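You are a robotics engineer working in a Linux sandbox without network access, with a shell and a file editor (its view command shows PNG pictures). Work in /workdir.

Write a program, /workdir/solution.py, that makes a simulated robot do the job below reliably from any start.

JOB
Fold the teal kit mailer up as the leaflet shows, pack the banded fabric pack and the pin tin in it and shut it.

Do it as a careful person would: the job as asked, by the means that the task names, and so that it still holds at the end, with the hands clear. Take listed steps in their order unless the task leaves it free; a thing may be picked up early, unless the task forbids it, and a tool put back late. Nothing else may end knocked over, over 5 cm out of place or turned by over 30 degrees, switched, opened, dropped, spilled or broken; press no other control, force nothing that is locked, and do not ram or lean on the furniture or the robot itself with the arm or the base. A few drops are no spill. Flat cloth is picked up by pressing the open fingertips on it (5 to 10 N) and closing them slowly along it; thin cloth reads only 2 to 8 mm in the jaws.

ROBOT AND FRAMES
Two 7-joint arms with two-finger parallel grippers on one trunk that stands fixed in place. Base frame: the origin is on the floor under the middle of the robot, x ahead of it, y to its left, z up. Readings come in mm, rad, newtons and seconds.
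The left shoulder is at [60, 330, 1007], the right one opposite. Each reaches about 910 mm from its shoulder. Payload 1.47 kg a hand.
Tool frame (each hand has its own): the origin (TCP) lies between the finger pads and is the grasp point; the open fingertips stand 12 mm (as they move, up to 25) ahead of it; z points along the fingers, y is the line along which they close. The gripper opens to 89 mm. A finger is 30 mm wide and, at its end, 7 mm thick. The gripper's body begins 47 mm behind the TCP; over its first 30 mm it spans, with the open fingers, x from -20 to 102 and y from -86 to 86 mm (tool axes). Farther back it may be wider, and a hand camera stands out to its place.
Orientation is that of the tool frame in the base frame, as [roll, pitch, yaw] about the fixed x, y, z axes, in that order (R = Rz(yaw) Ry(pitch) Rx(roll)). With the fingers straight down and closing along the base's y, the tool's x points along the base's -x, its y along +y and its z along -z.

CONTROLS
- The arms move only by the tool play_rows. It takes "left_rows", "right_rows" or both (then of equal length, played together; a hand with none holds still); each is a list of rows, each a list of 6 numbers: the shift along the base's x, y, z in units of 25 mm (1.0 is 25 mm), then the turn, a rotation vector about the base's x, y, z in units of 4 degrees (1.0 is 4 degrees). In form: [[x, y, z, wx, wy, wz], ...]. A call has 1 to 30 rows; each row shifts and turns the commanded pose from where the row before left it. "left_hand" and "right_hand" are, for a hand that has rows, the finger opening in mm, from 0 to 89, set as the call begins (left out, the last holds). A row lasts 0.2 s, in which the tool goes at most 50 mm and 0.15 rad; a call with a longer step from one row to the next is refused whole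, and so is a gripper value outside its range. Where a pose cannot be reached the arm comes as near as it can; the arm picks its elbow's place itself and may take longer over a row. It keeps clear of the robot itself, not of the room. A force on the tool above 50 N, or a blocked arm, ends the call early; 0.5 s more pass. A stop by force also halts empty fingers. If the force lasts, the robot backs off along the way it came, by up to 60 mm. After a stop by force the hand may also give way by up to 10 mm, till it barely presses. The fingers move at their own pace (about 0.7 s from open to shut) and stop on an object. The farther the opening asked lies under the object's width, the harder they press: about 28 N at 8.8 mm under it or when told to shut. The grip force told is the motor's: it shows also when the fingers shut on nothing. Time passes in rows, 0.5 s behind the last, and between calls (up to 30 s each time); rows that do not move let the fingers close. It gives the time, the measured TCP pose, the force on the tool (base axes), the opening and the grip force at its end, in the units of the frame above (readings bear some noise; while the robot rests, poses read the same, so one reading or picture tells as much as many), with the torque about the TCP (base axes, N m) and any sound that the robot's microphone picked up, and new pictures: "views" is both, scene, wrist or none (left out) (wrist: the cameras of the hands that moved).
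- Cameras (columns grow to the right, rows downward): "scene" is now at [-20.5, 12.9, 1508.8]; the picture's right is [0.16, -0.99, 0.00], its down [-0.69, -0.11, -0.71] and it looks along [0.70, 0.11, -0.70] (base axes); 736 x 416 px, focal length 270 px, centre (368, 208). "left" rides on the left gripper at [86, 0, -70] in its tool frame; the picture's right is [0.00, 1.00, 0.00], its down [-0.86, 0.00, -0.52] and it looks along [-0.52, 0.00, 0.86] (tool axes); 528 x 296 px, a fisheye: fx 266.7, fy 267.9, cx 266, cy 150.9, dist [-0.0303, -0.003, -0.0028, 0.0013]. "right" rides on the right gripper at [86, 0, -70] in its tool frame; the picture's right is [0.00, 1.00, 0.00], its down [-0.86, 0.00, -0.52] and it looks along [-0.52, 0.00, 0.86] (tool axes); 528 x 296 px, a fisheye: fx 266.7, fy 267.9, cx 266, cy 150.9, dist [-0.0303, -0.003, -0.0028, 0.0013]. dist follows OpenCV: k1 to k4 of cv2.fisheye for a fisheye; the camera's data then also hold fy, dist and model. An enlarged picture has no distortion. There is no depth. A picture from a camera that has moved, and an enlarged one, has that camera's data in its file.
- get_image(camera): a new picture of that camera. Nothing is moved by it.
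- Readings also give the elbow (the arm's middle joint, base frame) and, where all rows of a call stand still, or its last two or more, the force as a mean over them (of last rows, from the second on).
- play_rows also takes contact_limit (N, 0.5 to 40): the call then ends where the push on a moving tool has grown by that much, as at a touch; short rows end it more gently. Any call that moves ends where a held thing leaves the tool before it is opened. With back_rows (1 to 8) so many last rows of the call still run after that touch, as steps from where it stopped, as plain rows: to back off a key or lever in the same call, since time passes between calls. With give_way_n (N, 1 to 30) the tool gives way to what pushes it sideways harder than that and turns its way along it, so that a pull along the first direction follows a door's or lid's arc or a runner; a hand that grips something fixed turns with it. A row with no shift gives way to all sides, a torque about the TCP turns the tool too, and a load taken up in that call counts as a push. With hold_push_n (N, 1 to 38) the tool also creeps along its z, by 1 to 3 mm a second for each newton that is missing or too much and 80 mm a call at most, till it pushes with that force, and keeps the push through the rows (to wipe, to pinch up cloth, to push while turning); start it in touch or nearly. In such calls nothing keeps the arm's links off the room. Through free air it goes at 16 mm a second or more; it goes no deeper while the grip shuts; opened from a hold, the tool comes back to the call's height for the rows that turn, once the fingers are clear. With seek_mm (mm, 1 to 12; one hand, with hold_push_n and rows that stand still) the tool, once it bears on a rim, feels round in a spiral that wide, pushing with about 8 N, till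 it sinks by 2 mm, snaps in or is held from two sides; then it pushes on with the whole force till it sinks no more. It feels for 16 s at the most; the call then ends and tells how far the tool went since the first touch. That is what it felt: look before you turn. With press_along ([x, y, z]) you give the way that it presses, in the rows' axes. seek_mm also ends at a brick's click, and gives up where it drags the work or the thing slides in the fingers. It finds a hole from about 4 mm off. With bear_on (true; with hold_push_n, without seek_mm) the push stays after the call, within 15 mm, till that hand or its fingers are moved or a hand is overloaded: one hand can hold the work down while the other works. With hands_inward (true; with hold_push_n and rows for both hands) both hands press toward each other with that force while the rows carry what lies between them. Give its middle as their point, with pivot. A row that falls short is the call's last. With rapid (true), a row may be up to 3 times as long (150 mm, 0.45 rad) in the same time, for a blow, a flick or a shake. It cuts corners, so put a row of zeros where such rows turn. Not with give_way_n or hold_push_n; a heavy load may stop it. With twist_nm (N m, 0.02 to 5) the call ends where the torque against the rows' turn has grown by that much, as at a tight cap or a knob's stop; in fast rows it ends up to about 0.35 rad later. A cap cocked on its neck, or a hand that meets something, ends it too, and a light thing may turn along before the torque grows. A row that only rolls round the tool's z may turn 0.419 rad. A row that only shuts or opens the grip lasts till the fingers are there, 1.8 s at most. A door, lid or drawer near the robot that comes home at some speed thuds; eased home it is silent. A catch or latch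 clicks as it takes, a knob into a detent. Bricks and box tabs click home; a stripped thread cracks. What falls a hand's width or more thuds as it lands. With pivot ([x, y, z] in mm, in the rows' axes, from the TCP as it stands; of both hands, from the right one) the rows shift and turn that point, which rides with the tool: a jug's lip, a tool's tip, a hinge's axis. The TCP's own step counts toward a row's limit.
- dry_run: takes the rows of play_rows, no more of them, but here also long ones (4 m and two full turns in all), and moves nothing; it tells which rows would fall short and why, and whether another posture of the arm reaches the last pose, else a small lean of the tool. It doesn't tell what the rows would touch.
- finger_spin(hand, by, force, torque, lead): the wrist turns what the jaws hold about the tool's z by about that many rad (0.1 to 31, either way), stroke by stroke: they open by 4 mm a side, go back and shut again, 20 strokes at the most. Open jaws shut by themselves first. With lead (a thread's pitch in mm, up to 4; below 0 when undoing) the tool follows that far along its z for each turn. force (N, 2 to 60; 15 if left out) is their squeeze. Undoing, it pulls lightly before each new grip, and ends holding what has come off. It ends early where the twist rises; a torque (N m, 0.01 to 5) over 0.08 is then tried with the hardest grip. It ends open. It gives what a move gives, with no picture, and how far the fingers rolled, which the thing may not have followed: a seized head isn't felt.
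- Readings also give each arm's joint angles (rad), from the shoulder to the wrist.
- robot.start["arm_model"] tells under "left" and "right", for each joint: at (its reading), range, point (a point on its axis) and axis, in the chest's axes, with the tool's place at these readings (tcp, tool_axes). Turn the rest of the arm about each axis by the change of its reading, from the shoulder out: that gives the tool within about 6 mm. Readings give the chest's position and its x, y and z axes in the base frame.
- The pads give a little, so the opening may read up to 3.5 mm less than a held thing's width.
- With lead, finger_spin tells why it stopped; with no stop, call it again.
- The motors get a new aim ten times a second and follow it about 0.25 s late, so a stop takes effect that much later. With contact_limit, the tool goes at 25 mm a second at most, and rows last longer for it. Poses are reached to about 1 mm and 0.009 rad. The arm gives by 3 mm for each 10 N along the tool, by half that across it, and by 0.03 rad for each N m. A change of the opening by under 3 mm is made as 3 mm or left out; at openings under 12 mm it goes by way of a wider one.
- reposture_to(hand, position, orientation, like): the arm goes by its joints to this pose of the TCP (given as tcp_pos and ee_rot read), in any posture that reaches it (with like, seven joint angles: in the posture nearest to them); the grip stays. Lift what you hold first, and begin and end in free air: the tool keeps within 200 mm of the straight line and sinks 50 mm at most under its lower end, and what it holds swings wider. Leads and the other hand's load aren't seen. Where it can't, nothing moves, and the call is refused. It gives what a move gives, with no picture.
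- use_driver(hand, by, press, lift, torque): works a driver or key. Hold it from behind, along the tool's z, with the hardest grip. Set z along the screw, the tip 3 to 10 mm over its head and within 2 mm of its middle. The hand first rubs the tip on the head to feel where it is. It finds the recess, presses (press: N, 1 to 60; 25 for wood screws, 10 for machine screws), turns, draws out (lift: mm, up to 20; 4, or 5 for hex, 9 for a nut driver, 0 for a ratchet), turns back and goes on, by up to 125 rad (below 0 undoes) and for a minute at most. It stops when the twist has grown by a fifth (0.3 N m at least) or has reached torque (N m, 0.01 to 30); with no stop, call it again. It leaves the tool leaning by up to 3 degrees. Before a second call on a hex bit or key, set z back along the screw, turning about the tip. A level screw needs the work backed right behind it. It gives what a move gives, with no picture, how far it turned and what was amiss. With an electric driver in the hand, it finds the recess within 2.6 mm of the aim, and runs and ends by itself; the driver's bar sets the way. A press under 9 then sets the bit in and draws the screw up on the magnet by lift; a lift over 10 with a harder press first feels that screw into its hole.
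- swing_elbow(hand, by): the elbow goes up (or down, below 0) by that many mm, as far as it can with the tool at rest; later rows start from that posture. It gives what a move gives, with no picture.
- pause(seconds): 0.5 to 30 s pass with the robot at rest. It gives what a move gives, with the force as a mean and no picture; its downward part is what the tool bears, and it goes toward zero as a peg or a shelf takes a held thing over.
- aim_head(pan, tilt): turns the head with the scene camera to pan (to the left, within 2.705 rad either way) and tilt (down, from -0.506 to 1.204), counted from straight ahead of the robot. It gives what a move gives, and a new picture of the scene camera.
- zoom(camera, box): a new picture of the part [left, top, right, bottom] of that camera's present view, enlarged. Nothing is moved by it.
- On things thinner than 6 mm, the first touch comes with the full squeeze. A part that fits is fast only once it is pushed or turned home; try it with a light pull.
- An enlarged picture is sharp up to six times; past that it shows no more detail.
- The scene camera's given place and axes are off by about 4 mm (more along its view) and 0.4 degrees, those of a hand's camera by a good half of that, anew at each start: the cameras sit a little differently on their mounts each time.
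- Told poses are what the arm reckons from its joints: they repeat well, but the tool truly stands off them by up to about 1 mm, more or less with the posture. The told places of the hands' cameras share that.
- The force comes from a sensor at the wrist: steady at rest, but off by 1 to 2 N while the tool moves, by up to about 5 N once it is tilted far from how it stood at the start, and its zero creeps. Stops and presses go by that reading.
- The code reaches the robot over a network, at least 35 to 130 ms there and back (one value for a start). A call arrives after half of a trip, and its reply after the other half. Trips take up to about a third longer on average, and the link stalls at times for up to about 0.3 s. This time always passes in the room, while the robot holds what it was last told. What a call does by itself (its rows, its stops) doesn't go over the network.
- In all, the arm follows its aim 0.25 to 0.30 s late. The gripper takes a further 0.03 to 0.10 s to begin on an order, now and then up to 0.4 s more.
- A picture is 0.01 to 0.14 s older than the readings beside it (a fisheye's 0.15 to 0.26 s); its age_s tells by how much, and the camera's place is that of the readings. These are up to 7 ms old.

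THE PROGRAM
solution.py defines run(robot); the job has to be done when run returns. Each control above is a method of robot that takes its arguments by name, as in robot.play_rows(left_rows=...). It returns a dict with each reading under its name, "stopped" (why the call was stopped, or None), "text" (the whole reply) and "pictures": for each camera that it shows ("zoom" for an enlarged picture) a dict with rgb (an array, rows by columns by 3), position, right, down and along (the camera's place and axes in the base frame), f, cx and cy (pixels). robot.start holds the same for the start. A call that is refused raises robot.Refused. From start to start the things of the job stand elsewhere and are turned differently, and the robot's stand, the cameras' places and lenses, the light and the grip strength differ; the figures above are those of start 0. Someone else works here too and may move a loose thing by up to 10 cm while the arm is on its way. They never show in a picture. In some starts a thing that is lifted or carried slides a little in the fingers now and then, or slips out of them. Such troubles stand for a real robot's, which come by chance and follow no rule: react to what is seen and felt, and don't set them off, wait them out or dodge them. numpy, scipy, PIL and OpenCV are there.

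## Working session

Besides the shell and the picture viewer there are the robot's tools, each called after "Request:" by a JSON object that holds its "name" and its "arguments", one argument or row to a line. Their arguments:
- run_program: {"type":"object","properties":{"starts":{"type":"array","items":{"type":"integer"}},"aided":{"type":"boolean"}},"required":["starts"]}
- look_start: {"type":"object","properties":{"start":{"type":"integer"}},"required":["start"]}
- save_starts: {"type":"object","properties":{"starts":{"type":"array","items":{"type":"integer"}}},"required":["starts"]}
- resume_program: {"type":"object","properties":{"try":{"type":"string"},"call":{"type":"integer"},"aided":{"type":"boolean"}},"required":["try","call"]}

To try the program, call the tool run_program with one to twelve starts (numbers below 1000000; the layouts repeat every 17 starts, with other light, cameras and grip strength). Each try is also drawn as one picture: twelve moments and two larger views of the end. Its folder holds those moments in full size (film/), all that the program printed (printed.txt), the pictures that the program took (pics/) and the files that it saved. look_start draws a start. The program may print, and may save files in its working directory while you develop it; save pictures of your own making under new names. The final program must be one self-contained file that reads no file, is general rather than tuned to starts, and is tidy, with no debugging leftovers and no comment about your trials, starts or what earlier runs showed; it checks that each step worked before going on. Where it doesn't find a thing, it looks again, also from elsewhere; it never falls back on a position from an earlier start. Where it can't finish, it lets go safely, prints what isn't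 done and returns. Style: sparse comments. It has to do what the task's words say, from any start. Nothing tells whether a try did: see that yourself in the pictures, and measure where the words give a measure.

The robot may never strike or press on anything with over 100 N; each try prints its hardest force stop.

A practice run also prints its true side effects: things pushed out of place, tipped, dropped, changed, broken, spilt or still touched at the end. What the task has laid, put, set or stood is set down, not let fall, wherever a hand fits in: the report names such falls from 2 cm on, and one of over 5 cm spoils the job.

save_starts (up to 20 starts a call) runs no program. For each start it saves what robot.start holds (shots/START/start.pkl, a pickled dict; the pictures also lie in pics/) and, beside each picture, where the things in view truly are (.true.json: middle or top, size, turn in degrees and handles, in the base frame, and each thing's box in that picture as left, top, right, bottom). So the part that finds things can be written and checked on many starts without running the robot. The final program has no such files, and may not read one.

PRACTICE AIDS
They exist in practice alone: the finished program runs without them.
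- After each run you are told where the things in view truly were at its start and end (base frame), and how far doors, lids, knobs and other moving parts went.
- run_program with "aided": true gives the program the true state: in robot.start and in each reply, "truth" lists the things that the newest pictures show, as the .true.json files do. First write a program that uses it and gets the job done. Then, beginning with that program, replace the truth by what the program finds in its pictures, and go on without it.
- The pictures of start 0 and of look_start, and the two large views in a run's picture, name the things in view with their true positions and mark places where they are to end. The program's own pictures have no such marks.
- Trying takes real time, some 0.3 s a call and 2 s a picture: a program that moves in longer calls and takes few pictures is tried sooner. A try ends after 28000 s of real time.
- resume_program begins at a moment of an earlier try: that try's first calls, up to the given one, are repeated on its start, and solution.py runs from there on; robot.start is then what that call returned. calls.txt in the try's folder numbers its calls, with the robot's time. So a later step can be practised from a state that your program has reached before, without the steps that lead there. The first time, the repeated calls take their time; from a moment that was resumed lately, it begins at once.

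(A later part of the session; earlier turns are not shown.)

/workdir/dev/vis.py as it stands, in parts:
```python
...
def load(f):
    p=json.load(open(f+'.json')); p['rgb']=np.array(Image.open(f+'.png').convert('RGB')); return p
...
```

```bash
cd /workdir; cat dev/lib.py; cat dev/mk.sh; ls runs
```

```text
import numpy as np, cv2, json
from scipy.spatial.transform import Rotation as Rot
from PIL import Image
np.set_printoptions(precision=1, suppress=True, linewidth=200)
L, R = 'left', 'right'
def rx(d): return Rot.from_euler('x', d, degrees=True).as_matrix()
def ry(d): return Rot.from_euler('y', d, degrees=True).as_matrix()
def rz(d): return Rot.from_euler('z', d, degrees=True).as_matrix()
def V(*a): return np.array(a, float)
def unit(a): a=np.asarray(a,float); return a/np.linalg.norm(a)
DOWN = np.diag([-1., 1, -1])
def frame(z, x):
    z = unit(z); x = np.asarray(x, float); x = unit(x - z*(x@z))
    return np.column_stack([x, np.cross(z, x), z])
class Bot:
    def __init__(s, robot):
        s.robot = robot; s.r = robot.start; s.T = {}; s.n=0
        s.take(robot.start)
        s.cmd = {h: s.pose(h) for h in (L, R)}
    def take(s, r):
        s.r = {**s.r, **r}
        for t in r.get('truth') or []: s.T[t['name'].replace('teal kit mailer','').strip() or 'base'] = t
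        return r
    def pose(s, h):
        return np.array(s.r[h+'_tcp_pos'], float), Rot.from_euler('xyz', s.r[h+'_ee_rot']).as_matrix()
    def rows(s, a, way, step, turn):
        out = []; p, M = a
        for q, N in way:
            d = np.asarray(q, float)-p; w = Rot.from_matrix(N@M.T).as_rotvec()
            n = max(1, int(np.ceil(max(np.linalg.norm(d)/step, np.linalg.norm(w)/turn)-1e-6)))
            out += [list(np.r_[d/n/25, np.degrees(w/n)/4])]*n
            p, M = np.asarray(q, float), N
        return out
    def go(s, left=None, right=None, step=40, turn=0.13, lh=None, rh=None, quiet=False, still=0, **kw):
        rows = {}
        for h, way in ((L, left), (R, right)):
            if way is None: continue
            if isinstance(way, tuple): way = [way]
            rows[h] = s.rows(s.cmd[h], way, step, turn); s.cmd[h] = (np.asarray(way[-1][0], float), way[-1][1])
        for h, w in ((L, lh), (R, rh)):
            if w is not None and h not in rows: rows[h] = [[0.]*6]
        n = max(map(len, rows.values()))+still
        for h in rows: rows[h] = rows[h]+[[0.]*6]*(n-len(rows[h]))
        views = kw.pop('views', None)
        for i in range(0, n, 30):
            a = {h+'_rows': rows[h][i:i+30] for h in rows}
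            if lh is not None and i==0: a['left_hand'] = lh
            if rh is not None and i==0: a['right_hand'] = rh
            if views and i+30 >= n: a['views'] = views
            r = s.take(s.robot.play_rows(**a, **kw)); s.n+=1
            if r['stopped']:
                for h in rows: s.cmd[h] = s.pose(h)
                break
        if not quiet: s.show(list(rows))
        return r
    def show(s, hs=(L,R)):
        r = s.r
        for h in hs:
            p, M = s.pose(h)
            e = np.degrees(np.linalg.norm(Rot.from_matrix(s.cmd[h][1]@M.T).as_rotvec()))
            print(f"t{r['time']:.0f} {h[0]} p{p} err{p-s.cmd[h][0]} {e:.1f}deg F{np.array(r[h+'_wrist_force'])} w{r[h+'_gripper_width']} g{r[h+'_gripper_force']}", (r['stopped'] or '')[:70])
        ex = [l for l in r['text'].split('\n') if not l.startswith(('left_','right_','time','chest','head pan','left joints','right joints','stopped in'))]
        if ex: print('    ', ' | '.join(ex)[:400])
    def repose(s, h, p, M, like=None):
        a = dict(hand=h, position=[float(x) for x in p], orientation=[float(x) for x in Rot.from_matrix(M).as_euler('xyz')])
        if like is not None: a['like'] = [float(x) for x in like]
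        s.take(s.robot.reposture_to(**a)); s.cmd[h] = (np.asarray(p, float), M); s.show([h])
    def proj(s, pic, P):
        d = np.atleast_2d(P)-np.array(pic['position'])
        c = d@np.array([pic['right'], pic['down'], pic['along']]).T
        if pic.get('model') == 'fisheye':
            r = np.hypot(c[:,0], c[:,1]); t = np.arctan2(r, c[:,2]); k = pic['dist']
            td = t*(1+k[0]*t**2+k[1]*t**4+k[2]*t**6+k[3]*t**8)
            return np.c_[pic['cx']+pic['f']*td*c[:,0]/r, pic['cy']+pic['fy']*td*c[:,1]/r]
        return np.c_[pic['cx']+pic['f']*c[:,0]/c[:,2], pic['cy']+pic.get('fy',pic['f'])*c[:,1]/c[:,2]]
    def zoom_at(s, cam, P, half, name=None, pic=None):
        if pic is None: pic = s.take(s.robot.get_image(camera=cam))['pictures'][cam]
        c = s.proj(pic, P)[0]; H, W = pic['rgb'].shape[:2]
        hw = half*pic['f']/np.linalg.norm(np.array(P)-pic['position']); hh = hw*H/W
        box = [max(0,c[0]-hw), max(0,c[1]-hh), min(W,c[0]+hw), min(H,c[1]+hh)]
        z = s.take(s.robot.zoom(camera=cam, box=[int(round(x)) for x in box]))['pictures']['zoom']
        if name: Image.fromarray(z['rgb']).save(name+'.png')
        return z
    def box(s):
        m = s.T['base']; return V(*m['centre'][:2], 740), rz(m['yaw']+90)
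    def angles(s, cam='scene'):
        r = s.take(s.robot.get_image(camera=cam))
        b = s.T['base']
        print('   box', b['centre'], b['yaw'], 'tilt', b['tilt'], {''.join(w[0] for w in t['name'].split()[3:]): round(t['now']) for t in r['truth'] if 'now' in t})
        return r['pictures'][cam]
def expm(a, t):
    K = np.array([[0,-a[2],a[1]],[a[2],0,-a[0]],[-a[1],a[0],0]]); return np.eye(3)+np.sin(t)*K+(1-np.cos(t))*K@K
class Arm:
    def __init__(s, start, h, model=None):
        m = (model or start['arm_model'])[h]; s.h = h
        s.at = np.array(m['at']); s.lim = np.array(m['range']); s.c = np.array(start['chest position'])
        s.pt = np.array(m['point'])+s.c; s.ax = np.array([unit(a) for a in m['axis']])
        s.tcp = np.array(m['tcp'])+s.c; s.M = np.array(m['tool_axes']).T
        k = 1 if h == L else -1
        s.home = V(0.6*k, 0.0, -0.3*k, 1.9, 0, 1.2, 0)
    def fk(s, q):
        A, t = np.eye(3), np.zeros(3); P, X = [], []
        for i in range(7):
            P.append(A@s.pt[i]+t); X.append(A@s.ax[i])
            E = expm(s.ax[i], q[i]-s.at[i]); t = t+A@(s.pt[i]-E@s.pt[i]); A = A@E
        return A@s.tcp+t, A@s.M, np.array(P), np.array(X)
    def ik(s, p, M, q, pull=0.0, home=None, n=80):
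        q = np.array(q, float); home = s.home if home is None else home
        for it in range(n):
            t, A, P, X = s.fk(q)
            e = np.r_[(p-t)/300, Rot.from_matrix(M@A.T).as_rotvec()]
            err = np.linalg.norm(e)
            if err < 1e-4 and (pull == 0 or it > n-10): break
            J = np.vstack([np.cross(X, t-P).T/300, X.T])
            Ji = J.T@np.linalg.inv(J@J.T+1e-4*np.eye(6))
            d = Ji@e
            if it < n-10: d += pull*(np.eye(7)-Ji@J)@((home-q)*V(1,1,1,0,1,.3,.1))
            q = np.clip(q+d*min(1, .3/np.abs(d).max()), s.lim[:,0]+.03, s.lim[:,1]-.03)
        return q, err
    def best(s, p, M, home=None):
        home = s.home if home is None else home
        c = []
        for j7 in (0, 2, -2):
            q = home.copy(); q[6] = j7
            q, e = s.ik(p, M, q, .3, home); c.append((e*100+np.linalg.norm((q-home)*V(1,1,1,0,1,.3,.3)), e, q))
        c.sort(key=lambda a: a[0]); return c[0][2], c[0][1]
def goto(b, h, p, M):
    q, e = Arm(b.robot.start, h).best(np.asarray(p), M)
    b.repose(h, p, M, q); print('    want', np.round(q,2).tolist(), 'got', b.r[h+'_joint angles'])
Bot.goto = goto
def fl(a): return [float(x) for x in a]
def press(b, h, n, d=(0,0,-1), still=6, **kw):
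    r = b.go(**{h: b.cmd[h]}, still=still, hold_push_n=n, press_along=fl(d), **kw); b.cmd[h] = b.pose(h); return r
Bot.press = press
def tipz(w): return float(np.interp(w, [0,20,40,60,75,89], [24.6,25,24.1,21,17.2,12]))
def at(P, M, off): return (np.asarray(P)-M@np.asarray(off,float), M)
#!/bin/bash
cat /workdir/dev/lib.py - > /workdir/solution.py
002_start0
003_start0
004_start0
005_start0
006_start0
007_start0
008_start0
009_start0
010_start0
011_start0
012_start0
013_start0
014_start0
015_start0
015_start9
016_start0
017_start0
```

View /workdir/start0/pics/000_scene.png

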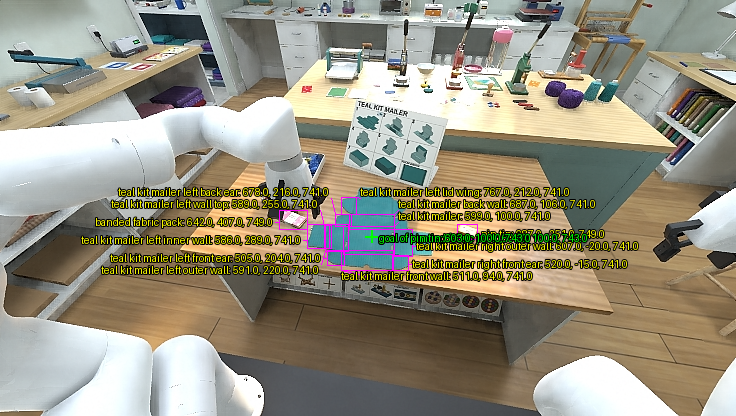

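```bash
cd /workdir; ls runs/002_start0 runs/003_start0 runs/004_start0 shots/0 shots/0/pics dev; python3 - <<'EOF'
import json,glob
for s in range(17):
    T={}
    for f in sorted(glob.glob(f'shots/{s}/pics/*.true.json')):
        d=json.load(open(f))
        if isinstance(d,dict): d=d.get('things',d)
        for t in d: T[t['name']]=t
    m=T.get('teal kit mailer'); p=T.get('banded fabric pack'); n=T.get('pin tin')
    print(s, m and (m['centre'],m['yaw']), p and (p['centre'],p['yaw']), n and (n['centre'],n['yaw']))
EOF
```

```text
dev:
lib.py
mk.sh
mont.py
vis.py

runs/002_start0:
calls.txt
film
film.png
pics
printed.txt
solution.py

runs/003_start0:
b0.png
b1.png
b2.png
b3.png
b4.png
b5.png
calls.txt
film
film.png
g0.png
g45.png
g89.png
h0.png
h89.png
pics
printed.txt
solution.py

runs/004_start0:
a.png
calls.txt
film
film.png
pics
printed.txt
solution.py

shots/0:
pics
start.pkl

shots/0/pics:
000_left.json
000_left.png
000_left.true.json
000_right.json
000_right.png
000_right.true.json
000_scene.json
000_scene.png
000_scene.true.json
0 ([599.0, 100.0, 741.0], -86.0) ([642.0, 407.0, 749.0], -108.0) ([687.0, -251.0, 749.0], -109.0)
1 ([586.0, -32.0, 741.0], -64.0) ([571.0, 357.0, 749.0], 70.0) ([608.0, -316.0, 749.0], -93.0)
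2 ([534.0, -6.0, 741.0], -121.0) ([571.0, 269.0, 749.0], -20.0) ([629.0, -307.0, 749.0], -73.0)
3 ([577.0, 17.0, 741.0], -139.0) ([586.0, 312.0, 749.0], -56.0) ([617.0, -327.0, 749.0], -86.0)
4 ([630.0, -135.0, 741.0], 17.0) ([552.0, 222.0, 749.0], -69.0) ([632.0, -372.0, 749.0], -121.0)
5 ([589.0, -87.0, 741.0], -25.0) ([559.0, 241.0, 749.0], -134.0) ([611.0, -330.0, 749.0], -91.0)
6 ([565.0, 63.0, 741.0], -11.0) ([563.0, 439.0, 749.0], 153.0) ([619.0, -189.0, 749.0], -76.0)
7 ([516.0, 34.0, 741.0], -117.0) ([550.0, 393.0, 749.0], -160.0) ([610.0, -235.0, 749.0], -65.0)
8 ([511.0, 30.0, 741.0], -69.0) ([550.0, 365.0, 749.0], -146.0) ([645.0, -233.0, 749.0], -73.0)
9 ([590.0, 31.0, 741.0], -95.0) ([557.0, 332.0, 749.0], 37.0) ([605.0, -333.0, 749.0], -110.0)
10 ([604.0, -150.0, 741.0], -119.0) ([600.0, 136.0, 749.0], -69.0) ([614.0, -425.0, 749.0], -80.0)
11 ([554.0, -34.0, 741.0], -62.0) ([580.0, 302.0, 749.0], 102.0) ([607.0, -306.0, 749.0], -82.0)
12 ([556.0, -22.0, 741.0], -105.0) ([550.0, 281.0, 749.0], 45.0) ([628.0, -281.0, 749.0], -117.0)
13 ([611.0, 1.0, 741.0], -20.0) ([554.0, 414.0, 749.0], 41.0) ([644.0, -218.0, 749.0], -93.0)
14 ([645.0, 36.0, 741.0], 138.0) ([549.0, 347.0, 749.0], 62.0) ([623.0, -282.0, 749.0], -79.0)
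15 ([598.0, -109.0, 741.0], -28.0) ([574.0, 272.0, 749.0], 92.0) ([645.0, -364.0, 749.0], -65.0)
16 ([563.0, 11.0, 741.0], -129.0) ([569.0, 301.0, 749.0], 21.0) ([640.0, -354.0, 749.0], -118.0)
```

```bash
cd /workdir; ls runs/002_start0/pics; python3 dev/mont.py /tmp/m.png 5 300 shots/{0,1,3,4,5,6,7,8,10,13,14,15}/pics/000_scene.png 2>&1 | tail -1; cat dev/mont.py; cat dev/vis.py
```

```text
000_left.json
000_left.png
000_right.json
000_right.png
000_scene.json
000_scene.png
001_zoom.json
001_zoom.png
002_zoom.json
002_zoom.png
003_zoom.json
003_zoom.png
004_zoom.json
004_zoom.png
005_zoom.json
005_zoom.png
006_zoom.json
006_zoom.png
import sys
from PIL import Image, ImageDraw
out,cols,w=sys.argv[1],int(sys.argv[2]),int(sys.argv[3])
ims=[]
for f in sys.argv[4:]:
    im=Image.open(f).convert('RGB'); im=im.resize((w,int(im.height*w/im.width)),Image.LANCZOS)
    ImageDraw.Draw(im).text((3,3),f.split('/')[-1][:-4],fill=(255,255,0),stroke_width=1,stroke_fill=(0,0,0)); ims.append(im)
h=max(i.height for i in ims); rows=-(-len(ims)//cols)
M=Image.new('RGB',(cols*w,rows*h))
for k,i in enumerate(ims): M.paste(i,(k%cols*w,k//cols*h))
M.save(out)
from lib import *
def load(f):
    p=json.load(open(f+'.json')); p['rgb']=np.array(Image.open(f+'.png').convert('RGB')); return p
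def rect(pic,o,ex,ey,xr,yr,sc):
    xs=np.arange(xr[0],xr[1],1/sc); ys=np.arange(yr[0],yr[1],1/sc)
    X,Y=np.meshgrid(xs,ys); P=o+X[...,None]*ex+Y[...,None]*ey
    q=Bot.proj(None,pic,P.reshape(-1,3)).reshape(*X.shape,2).astype(np.float32)
    return cv2.remap(pic['rgb'],q[...,0]-.5,q[...,1]-.5,cv2.INTER_LINEAR)
def grid(im,xr,yr,sc,st=20):
    o=im.copy()
    for x in range(int(np.ceil(xr[0]/st))*st,xr[1],st):
        cv2.line(o,(int((x-xr[0])*sc),0),(int((x-xr[0])*sc),im.shape[0]),(255,0,0),1)
    for y in range(int(np.ceil(yr[0]/st))*st,yr[1],st):
        cv2.line(o,(0,int((y-yr[0])*sc)),(im.shape[1],int((y-yr[0])*sc)),(255,0,0),1)
    im=cv2.addWeighted(im,.7,o,.3,0)
    for x in range(int(np.ceil(xr[0]/st))*st,xr[1],st): cv2.putText(im,str(x),(int((x-xr[0])*sc)+1,12),0,.4,(0,0,255),1)
    for y in range(int(np.ceil(yr[0]/st))*st,yr[1],st): cv2.putText(im,str(y),(1,int((y-yr[0])*sc)-2),0,.4,(0,0,255),1)
    return im
```

View /workdir/runs/002_start0/pics/001_zoom.png

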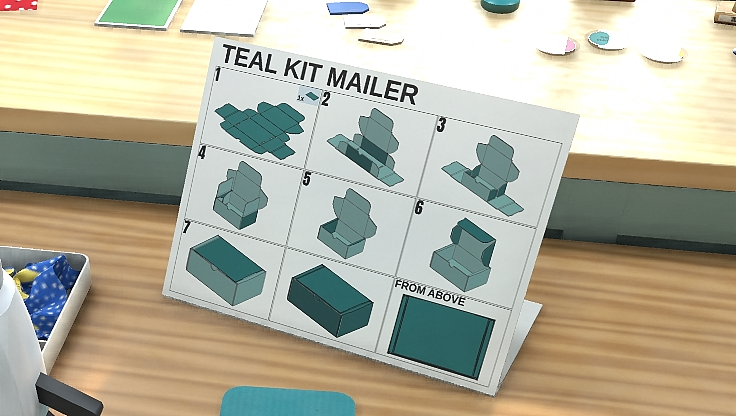

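View /tmp/m.png

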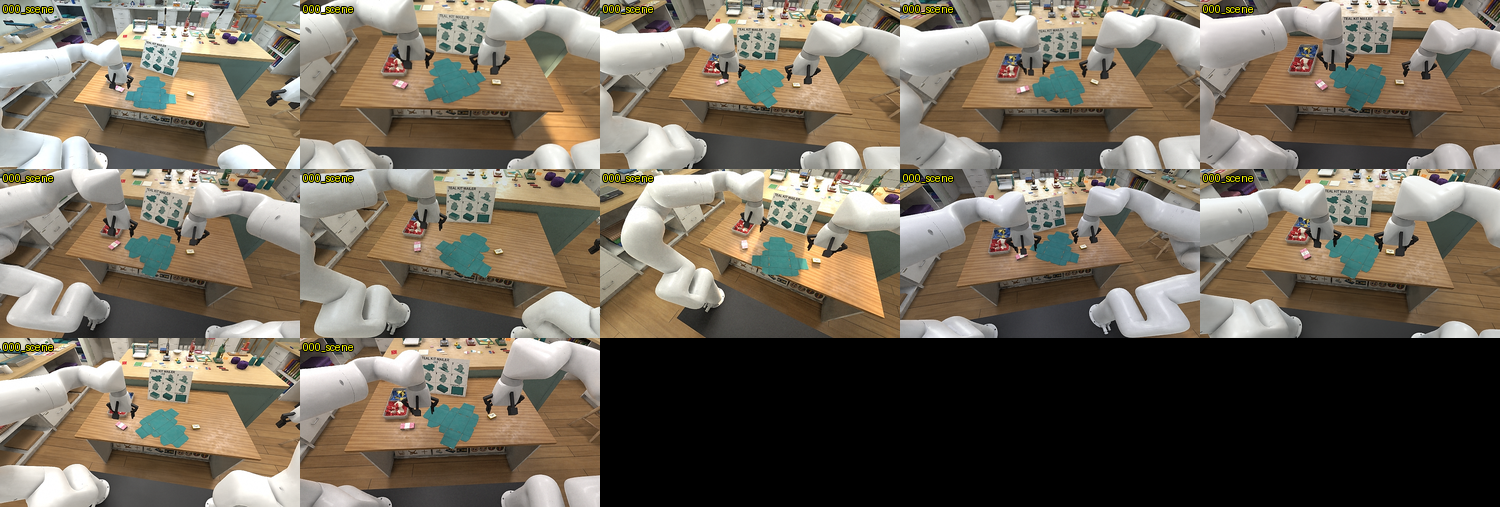

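```bash
cd /workdir; python3 - <<'EOF'
import json
d=json.load(open('shots/9/pics/000_scene.true.json'))
if isinstance(d,dict): d=d.get('things',d)
for t in d: print(json.dumps(t)[:420])
EOF
cut -c1-200 runs/014_start0/printed.txt | head -60; sed -n '/^def run/,$p' runs/014_start0/solution.py
```

```text
{"name": "teal kit mailer", "centre": [590.0, 31.0, 741.0], "size": [176.0, 113.0, 3.0], "yaw": -95.0, "tilt": 0, "foot_top_z": [740.0, 743.0], "box": [319, 181, 373, 209]}
{"name": "banded fabric pack", "centre": [557.0, 332.0, 749.0], "size": [100.0, 52.0, 18.0], "yaw": 37.0, "tilt": 0, "foot_top_z": [740.0, 758.0], "box": [239, 191, 269, 220]}
{"name": "teal kit mailer inside", "top": [594.0, 31.0, 743.0], "size": [132.0, 86.0], "yaw": -95.0}
{"name": "pin tin", "centre": [605.0, -333.0, 749.0], "size": [62.0, 42.0, 18.0], "yaw": -110.0, "tilt": 0, "foot_top_z": [740.0, 758.0], "box": [443, 177, 463, 192]}
{"name": "teal kit mailer left front ear", "centre": [514.0, 148.0, 741.0], "handles": [[520.0, 167.0, 741.0]], "moves": "turns", "axis": [1.0, -0.09, 0.0], "pivot": [510.0, 124.0, 741.0], "now": -0.0, "shut_open": [90.0, 0.0], "box": [301, 207, 319, 223]}
{"name": "teal kit mailer front wall", "centre": [503.0, 39.0, 741.0], "moves": "turns", "axis": [0.09, 1.0, 0.0], "pivot": [534.0, 36.0, 741.0], "now": 0.0, "shut_open": [90.0, 0.0], "box": [317, 207, 372, 225]}
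{"name": "teal kit mailer left outer wall", "centre": [601.0, 151.0, 741.0], "moves": "turns", "axis": [1.0, -0.09, 0.0], "pivot": [598.0, 119.0, 741.0], "now": -0.0, "shut_open": [90.0, 0.0], "box": [299, 180, 323, 208]}
{"name": "teal kit mailer left wall top", "centre": [604.0, 185.0, 741.0], "moves": "turns", "axis": [1.0, -0.09, 0.0], "pivot": [604.0, 182.0, 741.0], "now": 0.0, "shut_open": [90.0, 0.0], "box": [297, 181, 304, 206]}
{"name": "teal kit mailer left inner wall", "centre": [608.0, 219.0, 741.0], "handles": [[610.0, 243.0, 741.0]], "moves": "turns", "axis": [1.0, -0.09, 0.0], "pivot": [605.0, 188.0, 741.0], "now": 0.0, "shut_open": [90.0, 0.0], "box": [279, 181, 303, 206]}
{"name": "teal kit mailer right front ear", "centre": [494.0, -71.0, 741.0], "handles": [[496.0, -90.0, 741.0]], "moves": "turns", "axis": [-1.0, 0.09, 0.0], "pivot": [494.0, -45.0, 741.0], "now": -0.0, "shut_open": [90.0, 0.0], "box": [371, 209, 388, 224]}
{"name": "teal kit mailer left back ear", "centre": [687.0, 133.0, 741.0], "handles": [[684.0, 152.0, 741.0]], "moves": "turns", "axis": [1.0, -0.09, 0.0], "pivot": [686.0, 107.0, 741.0], "now": 0.0, "shut_open": [90.0, 0.0], "box": [309, 168, 326, 181]}
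{"name": "teal kit mailer back wall", "centre": [678.0, 23.0, 741.0], "moves": "turns", "axis": [-0.09, -1.0, 0.0], "pivot": [647.0, 26.0, 741.0], "now": -0.0, "shut_open": [90.0, 0.0], "box": [324, 168, 373, 182]}
{"name": "teal kit mailer right outer wall", "centre": [579.0, -88.0, 741.0], "moves": "turns", "axis": [-1.0, 0.09, 0.0], "pivot": [582.0, -57.0, 741.0], "now": -0.0, "shut_open": [90.0, 0.0], "box": [373, 182, 393, 210]}
{"name": "teal kit mailer right wall top", "centre": [576.0, -123.0, 741.0], "moves": "turns", "axis": [-1.0, 0.09, 0.0], "pivot": [577.0, -120.0, 741.0], "now": 0.0, "shut_open": [90.0, 0.0], "box": [392, 183, 394, 209]}
{"name": "teal kit mailer right back ear", "centre": [667.0, -86.0, 741.0], "handles": [[661.0, -105.0, 741.0]], "moves": "turns", "axis": [-1.0, 0.09, 0.0], "pivot": [671.0, -62.0, 741.0], "now": 0.0, "shut_open": [90.0, 0.0], "box": [373, 169, 388, 182]}
{"name": "teal kit mailer left lid wing", "centre": [773.0, 115.0, 741.0], "handles": [[787.0, 137.0, 741.0]], "moves": "turns", "axis": [1.0, -0.09, 0.0], "pivot": [769.0, 92.0, 741.0], "now": 0.0, "shut_open": [90.0, 0.0], "box": [315, 149, 331, 168]}
t4 l p[599.1  99.8 920.1] err[ 0.1 -0.2  0.1] 0.3deg F[ 0.  -0.2  0. ] w88.7 g0.0 
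    want [0.59, 0.44, -0.23, 1.61, 0.11, 1.11, 0.4] got [0.586, 0.44, -0.225, 1.604, 0.112, 1.112, 0.401]
t10 l p[599.9  99.7 755. ] err[ 0.1 -0.2 -0.3] 0.1deg F[-3.9  1.8 10.2] w89.1 g0.1 
t14 l p[511.9   0.3 754.8] err[ 3.9  0.3 -0.2] 0.4deg F[ 2.1  3.2 11.4] w89.8 g1.0 
   box [536.0, 40.0, 742.0] -83.0 tilt 0 {'fw': 0, 'row': 0, 'rfe': 0, 'rwt': 0, 'bw': 0, 'rbe': 0, 'lfe': 0, 'riw': 0, 'low': 0, 'lbe': 0, 'lwt': 0, 'l': 0}
t22 l p[553.9  97.  765.8] err[ 2.9  0.  -1. ] 0.5deg F[-0.5  1.6  9.3] w0.0 g22.2 
t25 r p[393.1 -22.5 841. ] err[-0.3  0.4  0.2] 0.4deg F[ 1.  -0.1  0.4] w88.7 g0.1 
    want [-0.72, -0.68, 1.7, 2.73, -0.09, -0.16, 2.72] got [-0.723, -0.686, 1.723, 2.733, 0.005, -0.155, 2.651]
t26 r p[418.9 -20.8 732.1] err[-1.5 -1.3 -1.4] 0.4deg F[-2.1 -1.2 -0.9] w0.0 g22.5 
5 [-0.2 -0.2 -2.8] Fn 2.81
20 [-1.  -1.9 -2.7] Fn 2.89
   box [539.0, 39.0, 746.0] -82.0 tilt 4 {'fw': 21, 'low': 0, 'rfe': 0, 'lbe': 0, 'bw': 4, 'lwt': 0, 'lfe': 0, 'liw': 0, 'row': 0, 'llw': 0, 'l': 0, 'rwt': 0}
   box [539.0, 39.0, 741.0] -81.0 tilt 0 {'fw': 7, 'low': 0, 'rfe': 0, 'lbe': 0, 'bw': 0, 'lwt': 0, 'lfe': 0, 'liw': 0, 'row': 0, 'llw': 0, 'l': 0, 'rwt': 0}
35 [-1.3 -0.8 -2.5] Fn 2.8
45 [-1.1 -0.9 -2.8] Fn 2.77
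   box [540.0, 38.0, 746.0] -81.0 tilt 4 {'fw': 40, 'low': 0, 'rfe': 0, 'lbe': 0, 'bw': 4, 'lwt': 0, 'lfe': 0, 'liw': 0, 'row': 0, 'llw': 0, 'l': 0, 'rwt': 0}
   box [539.0, 38.0, 741.0] -81.0 tilt 0 {'fw': 18, 'low': 0, 'rfe': 0, 'lbe': 0, 'bw': 0, 'lwt': 0, 'lfe': 0, 'liw': 0, 'row': 0, 'llw': 0, 'l': 0, 'rwt': 0}
60 [-1.5 -1.4 -2.2] Fn 2.39
70 [-1.1 -0.9 -2.3] Fn 1.83
   box [541.0, 38.0, 743.0] -80.0 tilt 2 {'fw': 65, 'low': 0, 'rfe': 0, 'lbe': 0, 'bw': 2, 'lwt': 0, 'lfe': 0, 'liw': 0, 'row': 0, 'llw': 0, 'l': 0, 'rwt': 0}
   box [542.0, 39.0, 741.0] -79.0 tilt 0 {'fw': 7, 'low': 0, 'lbe': 0, 'bw': 0, 'rfe': 0, 'lwt': 0, 'lfe': 0, 'liw': 0, 'llw': 0, 'l': 0, 'row': 0, 'rbe': 0}
85 [-2.5 -0.9  0.3] Fn 2.49
90 [-2.6  0.2  1.2] Fn 2.59
   box [543.0, 38.0, 741.0] -79.0 tilt 0 {'fw': 80, 'low': 0, 'lbe': 0, 'bw': 0, 'rfe': 0, 'lfe': 0, 'lwt': 0, 'liw': 0, 'row': 0, 'llw': 0, 'l': 0, 'rwt': 0}
   box [543.0, 38.0, 741.0] -79.0 tilt 0 {'fw': 41, 'low': 0, 'lbe': 0, 'bw': 0, 'rfe': 0, 'lwt': 0, 'lfe': 0, 'liw': 0, 'llw': 0, 'l': 0, 'row': 0, 'rbe': 0}
105 [-1.9  0.1  2. ] Fn 2.35
110 [-2.2  0.8  0.7] Fn 2.33
   box [543.0, 38.0, 741.0] -78.0 tilt 0 {'fw': 98, 'low': 0, 'rfe': 0, 'lbe': 0, 'bw': 0, 'lfe': 0, 'lwt': 0, 'row': 0, 'liw': 0, 'rwt': 0, 'llw': 0, 'l': 0}
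   box [543.0, 38.0, 741.0] -78.0 tilt 0 {'fw': 52, 'low': 0, 'lbe': 0, 'bw': 0, 'rfe': 0, 'lwt': 0, 'lfe': 0, 'liw': 0, 'llw': 0, 'row': 0, 'l': 0, 'rbe': 0}
125 [-1.5 -0.   3. ] Fn 2.96
130 [-1.4  0.2  2.8] Fn 2.86
   box [543.0, 38.0, 741.0] -78.0 tilt 0 {'fw': 118, 'low': 0, 'rfe': 0, 'lfe': 0, 'lbe': 0, 'bw': 0, 'lwt': 0, 'row': 0, 'liw': 0, 'rwt': 0, 'llw': 0, 'l': 0}
   box [543.0, 38.0, 741.0] -78.0 tilt 0 {'fw': 64, 'low': 0, 'lbe': 0, 'bw': 0, 'rfe': 0, 'lwt': 0, 'lfe': 0, 'liw': 0, 'row': 0, 'llw': 0, 'l': 0, 'rwt': 0}
t83 r p[428.3 -19.1 790.5] err[-0.3 -0.6  0.2] 0.2deg F[0.9 0.1 0.4] w0.0 g22.2 
   box [543.0, 38.0, 741.0] -78.0 tilt 0 {'fw': 65, 'low': 0, 'lbe': 0, 'bw': 0, 'rfe': 0, 'lwt': 0, 'lfe': 0, 'liw': 0, 'row': 0, 'llw': 0, 'l': 0, 'rbe': 0}
   box [543.0, 38.0, 741.0] -78.0 tilt 0 {'fw': 65, 'low': 0, 'lbe': 0, 'bw': 0, 'rfe': 0, 'lwt': 0, 'lfe': 0, 'liw': 0, 'row': 0, 'llw': 0, 'l': 0, 'rbe': 0}
def run(robot):
    b=Bot(robot)
    c,B=b.box()
    W=lambda u,v,z: c+B@V(u,v,z)
    D=frame(V(0,0,-1),V(1,0,0))
    b.goto(L,W(0,0,180),B@D)
    b.go(left=(W(0,0,25),B@D),quiet=True)
    b.go(left=(W(0,0,5),B@D), contact_limit=3, step=2,quiet=True)
    b.press(L,10)
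    b.go(left=(V(508,0,b.pose(L)[0][2]),D),step=8,still=2,hold_push_n=10); b.cmd[L]=b.pose(L)
    b.go(left=(b.cmd[L][0]+V(0,0,60),D),quiet=True)
    b.angles('left'); c,B=b.box()
    DL=B@rx(-25)@D
    b.go(left=at(W(30,45,15),DL,V(0,0,25)),lh=0,quiet=True)
    b.go(left=at(W(30,45,-8),DL,V(0,0,25)), contact_limit=3, step=2,quiet=True)
    b.go(left=(b.pose(L)[0]+V(-3,0,0),DL),step=1,still=8,hold_push_n=10,press_along=[0,0,-1],bear_on=True)
    DR=B@rz(30)@ry(-45)@frame(V(0,0,-1),V(0,-1,0))@rz(0)
    DR=B@ry(-45)@frame(V(0,0,-1),V(0,-1,0))
    off=V(0,4.5,25)
    if (DR@off)[0]<(DR@V(0,0,25))[0]: off[1]*=-1
    def P(a,r=50,g=0):
        t=np.radians(a); return at(W(-56.5-r*np.cos(t)-(1.5+g)*np.sin(t),-45,1.5+r*np.sin(t)-(1.5+g)*np.cos(t)),DR,off)
    b.goto(R,P(-25,80)[0]+V(0,0,120),DR)
    b.go(right=[P(-25,80),P(-25)],rh=0)
    a=-25
    for top in (20,45,70,90,110,130):
        while a<top:
            a2=min(top,a+15 if a>=0 else 5)
            b.go(right=[P(x) for x in np.linspace(a,a2,4)[1:]],still=3,quiet=True); a=a2
            t=np.radians(a); F=B.T@np.array(b.r['right_wrist_force'])
            print(a,F,'Fn',round(-F[0]*np.sin(t)-F[2]*np.cos(t),2))
        b.angles('right')
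        back=max(-25,top-70)
        b.go(right=[P(x) for x in np.linspace(a,back,9)[1:]],still=3,quiet=True); b.angles('right')
        b.go(right=[P(x) for x in np.linspace(back,a,9)[1:]],quiet=True)
    b.go(right=[P(x) for x in np.linspace(a,45,9)[1:]],still=3)
    b.angles('right'); b.take(robot.pause(seconds=20)); b.angles('right')
```

```bash
cd /workdir; cut -c1-200 runs/016_start0/printed.txt | head -50; sed -n '/^def run/,$p' runs/016_start0/solution.py; cut -c1-200 runs/017_start0/printed.txt | head -50
```

```text
   box [543.0, 38.0, 741.0] -78.0 tilt 0 {'fw': 65, 'low': 0, 'lbe': 0, 'bw': 0, 'rfe': 0, 'lwt': 0, 'lfe': 0, 'liw': 0, 'row': 0, 'llw': 0, 'l': 0, 'rbe': 0}
t89 l p[579.3 133.6 764.9] err[ 2.6 -0.3 -0.9] 0.4deg F[-1.4  1.5 12.6] w0.0 g22.1 
t91 r p[453.8 -11.  794.8] err[-0.5  0.5 -0.5] 0.2deg F[-0.4 -0.1 -0.2] w0.0 g22.4 
120 [-2.7 -1.3  0.3] max 118.3 rest 67.0 [548.0, 36.0, 742.0] -76.0
140 [-1.5  0.9  2.2] max 132.2 rest 72.5 [553.0, 35.0, 742.0] -73.0
155 [-4.6  0.8  8.2] max 141.6 rest 78.0 [556.0, 34.0, 742.0] -71.0
170 [-0.8  0.2  2.9] max 134.4 rest 78.7 [568.0, 35.0, 741.0] -69.0
180 [-7.5 -1.1 21.2] max 145.8 rest 82.2 [581.0, 36.0, 741.0] -63.0
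180 [-8.1 -1.5 17.1] max 143.3 rest 82.8 [587.0, 36.0, 741.0] -60.0
188 [-10.6  -3.   24.8] max 144.5 rest 83.7 [592.0, 37.0, 741.0] -58.0
83.7
def run(robot):
    b=Bot(robot); b.angles('right')
    c,B=b.box()
    W=lambda u,v,z: c+B@V(u,v,z)
    D=frame(V(0,0,-1),V(1,0,0))
    DL=B@rx(-35)@D
    b.go(left=[(b.cmd[L][0]+V(0,0,30),b.cmd[L][1]),at(W(60,70,15),DL,V(0,0,25))],quiet=True)
    b.go(left=at(W(60,70,-8),DL,V(0,0,25)), contact_limit=3, step=2,quiet=True)
    b.go(left=(b.pose(L)[0]+V(-3,0,0),DL),step=1,still=8,hold_push_n=12,press_along=[0,0,-1],bear_on=True)
    DR=B@ry(-10)@frame(V(0,0,-1),V(0,-1,0))
    def P(a,r=50,g=0):
        t=np.radians(a); return at(W(-56.5-r*np.cos(t)-(6.5+g)*np.sin(t),-30,1.5+r*np.sin(t)-(6.5+g)*np.cos(t)),DR,V(0,0,20))
    b.go(right=[P(40,70),P(50)])
    a=50
    def ang():
        b.take(robot.get_image(camera='right')); return b.T['front wall']['now']
    for top in (120,140,155,170,180,180,188):
        b.go(right=[P(x) for x in np.linspace(a,top,13)[1:]],still=3,quiet=True); a=top
        t=np.radians(a); F=B.T@np.array(b.r['right_wrist_force']); m=ang()
        back=55
        b.go(right=[P(x) for x in np.linspace(a,back,13)[1:]],still=3,quiet=True); a=back
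        print(top,F,'max',m,'rest',ang(),b.T['base']['centre'],b.T['base']['yaw'])
    b.take(robot.pause(seconds=20)); print(ang())
   box [543.0, 38.0, 741.0] -78.0 tilt 0 {'fw': 65, 'low': 0, 'lbe': 0, 'bw': 0, 'rfe': 0, 'lwt': 0, 'lfe': 0, 'liw': 0, 'row': 0, 'llw': 0, 'l': 0, 'rbe': 0}
t87 r p[494.3  38.4 800.9] err[-0.4  0.5  0.6] 0.2deg F[-2.  -0.3  0.3] w0.0 g23.0 
123.5
t118 r p[494.3  38.  800.8] err[-0.4  0.1  0.5] 0.1deg F[-1.1  0.2  1.8] w0.0 g22.8 
t149 r p[494.3  37.9 800.8] err[-0.4 -0.   0.5] 0.1deg F[-1.1 -0.1  1.6] w0.0 g23.0 
123.5
t153 r p[432.8  25.1 786.7] err[0.1 0.3 0.3] 0.0deg F[ 1.  -0.3  0.5] w0.0 g22.8 
73.0
t156 r p[ 593.5 -198.5  775.1] err[0.2 0.2 0.1] 0.2deg F[-0.3  0.   0.2] w0.0 g22.7 
t158 r p[ 593.3 -197.9  763.6] err[0. 0. 0.] 0.0deg F[-0.6 -0.1  0.4] w0.0 g22.8 stopped in row 7 (right hand): the force on the tool changed by as muc
t160 r p[ 592.3 -194.7  763.7] err[-0.2 -0.7 -0.1] 0.4deg F[-0.2  0.  -0.1] w0.0 g22.5 
t162 r p[ 592.1 -193.7  764.1] err[-0.2 -0.7  0.3] 0.4deg F[-0.4 -0.1  0. ] w0.0 g22.5 
t163 r p[ 592.4 -191.8  763.8] err[ 0.3  0.2 -0. ] 0.3deg F[-0.3 -0.2  0.3] w0.0 g22.7 
t164 r p[ 592.2 -190.6  763.8] err[ 0.4  0.5 -0. ] 0.3deg F[-0.2 -0.4  0.2] w0.0 g22.9 
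t165 r p[ 592.2 -190.6  763.9] err[ 0.6 -0.5  0.1] 0.4deg F[ 0.2 -2.5  0.1] w0.0 g22.3 
t167 r p[ 592.1 -190.5  764. ] err[ 0.7 -1.4  0.2] 0.5deg F[ 0.4 -3.6  0.1] w0.0 g22.1 
t169 r p[ 592.  -190.5  768. ] err[ 0.6 -1.6  0.2] 0.5deg F[ 0.2 -3.2 -0.3] w0.0 g22.2 
t171 r p[ 591.9 -190.3  771.8] err[ 0.6 -1.7 -0. ] 0.6deg F[ 0.2 -3.2 -0.3] w0.0 g21.9 
t173 r p[ 591.8 -189.8  775.8] err[ 0.6 -1.7 -0. ] 0.6deg F[ 0.6 -3.5 -0.3] w0.0 g22.2 
t176 r p[ 591.7 -189.   779.9] err[ 0.6 -1.5  0.1] 0.6deg F[ 0.3 -3.2 -0.2] w0.0 g22.2 
   box [543.0, 38.0, 741.0] -78.0 tilt 0 {'riw': 5, 'low': 0, 'rwt': 5, 'lbe': 0, 'bw': 0, 'fw': 73, 'lfe': 0, 'lwt': 0, 'row': 2, 'liw': 0, 'rfe': 0, 'rbe': 0}
t178 r p[ 591.5 -188.1  784. ] err[ 0.6 -1.3  0.2] 0.6deg F[ 0.2 -3.  -0.2] w0.0 g22.0 
t180 r p[ 592.1 -185.8  788.5] err[1.3 0.1 0.7] 0.3deg F[-0.5 -0.1  0.3] w0.0 g23.1 
t182 r p[ 592.1 -184.4  793.2] err[1.5 0.6 1.4] 0.3deg F[-0.3  0.  -0.2] w0.0 g22.5 
t185 r p[ 591.4 -183.2  797.6] err[1.1 0.6 1.8] 0.4deg F[-0.5  0.  -0.3] w0.0 g22.4 
   box [543.0, 38.0, 741.0] -78.0 tilt 0 {'riw': 0, 'low': 0, 'lbe': 0, 'bw': 0, 'rwt': 0, 'fw': 73, 'lfe': 0, 'lwt': 0, 'row': 0, 'rfe': 0, 'liw': 0, 'rbe': 0}
```

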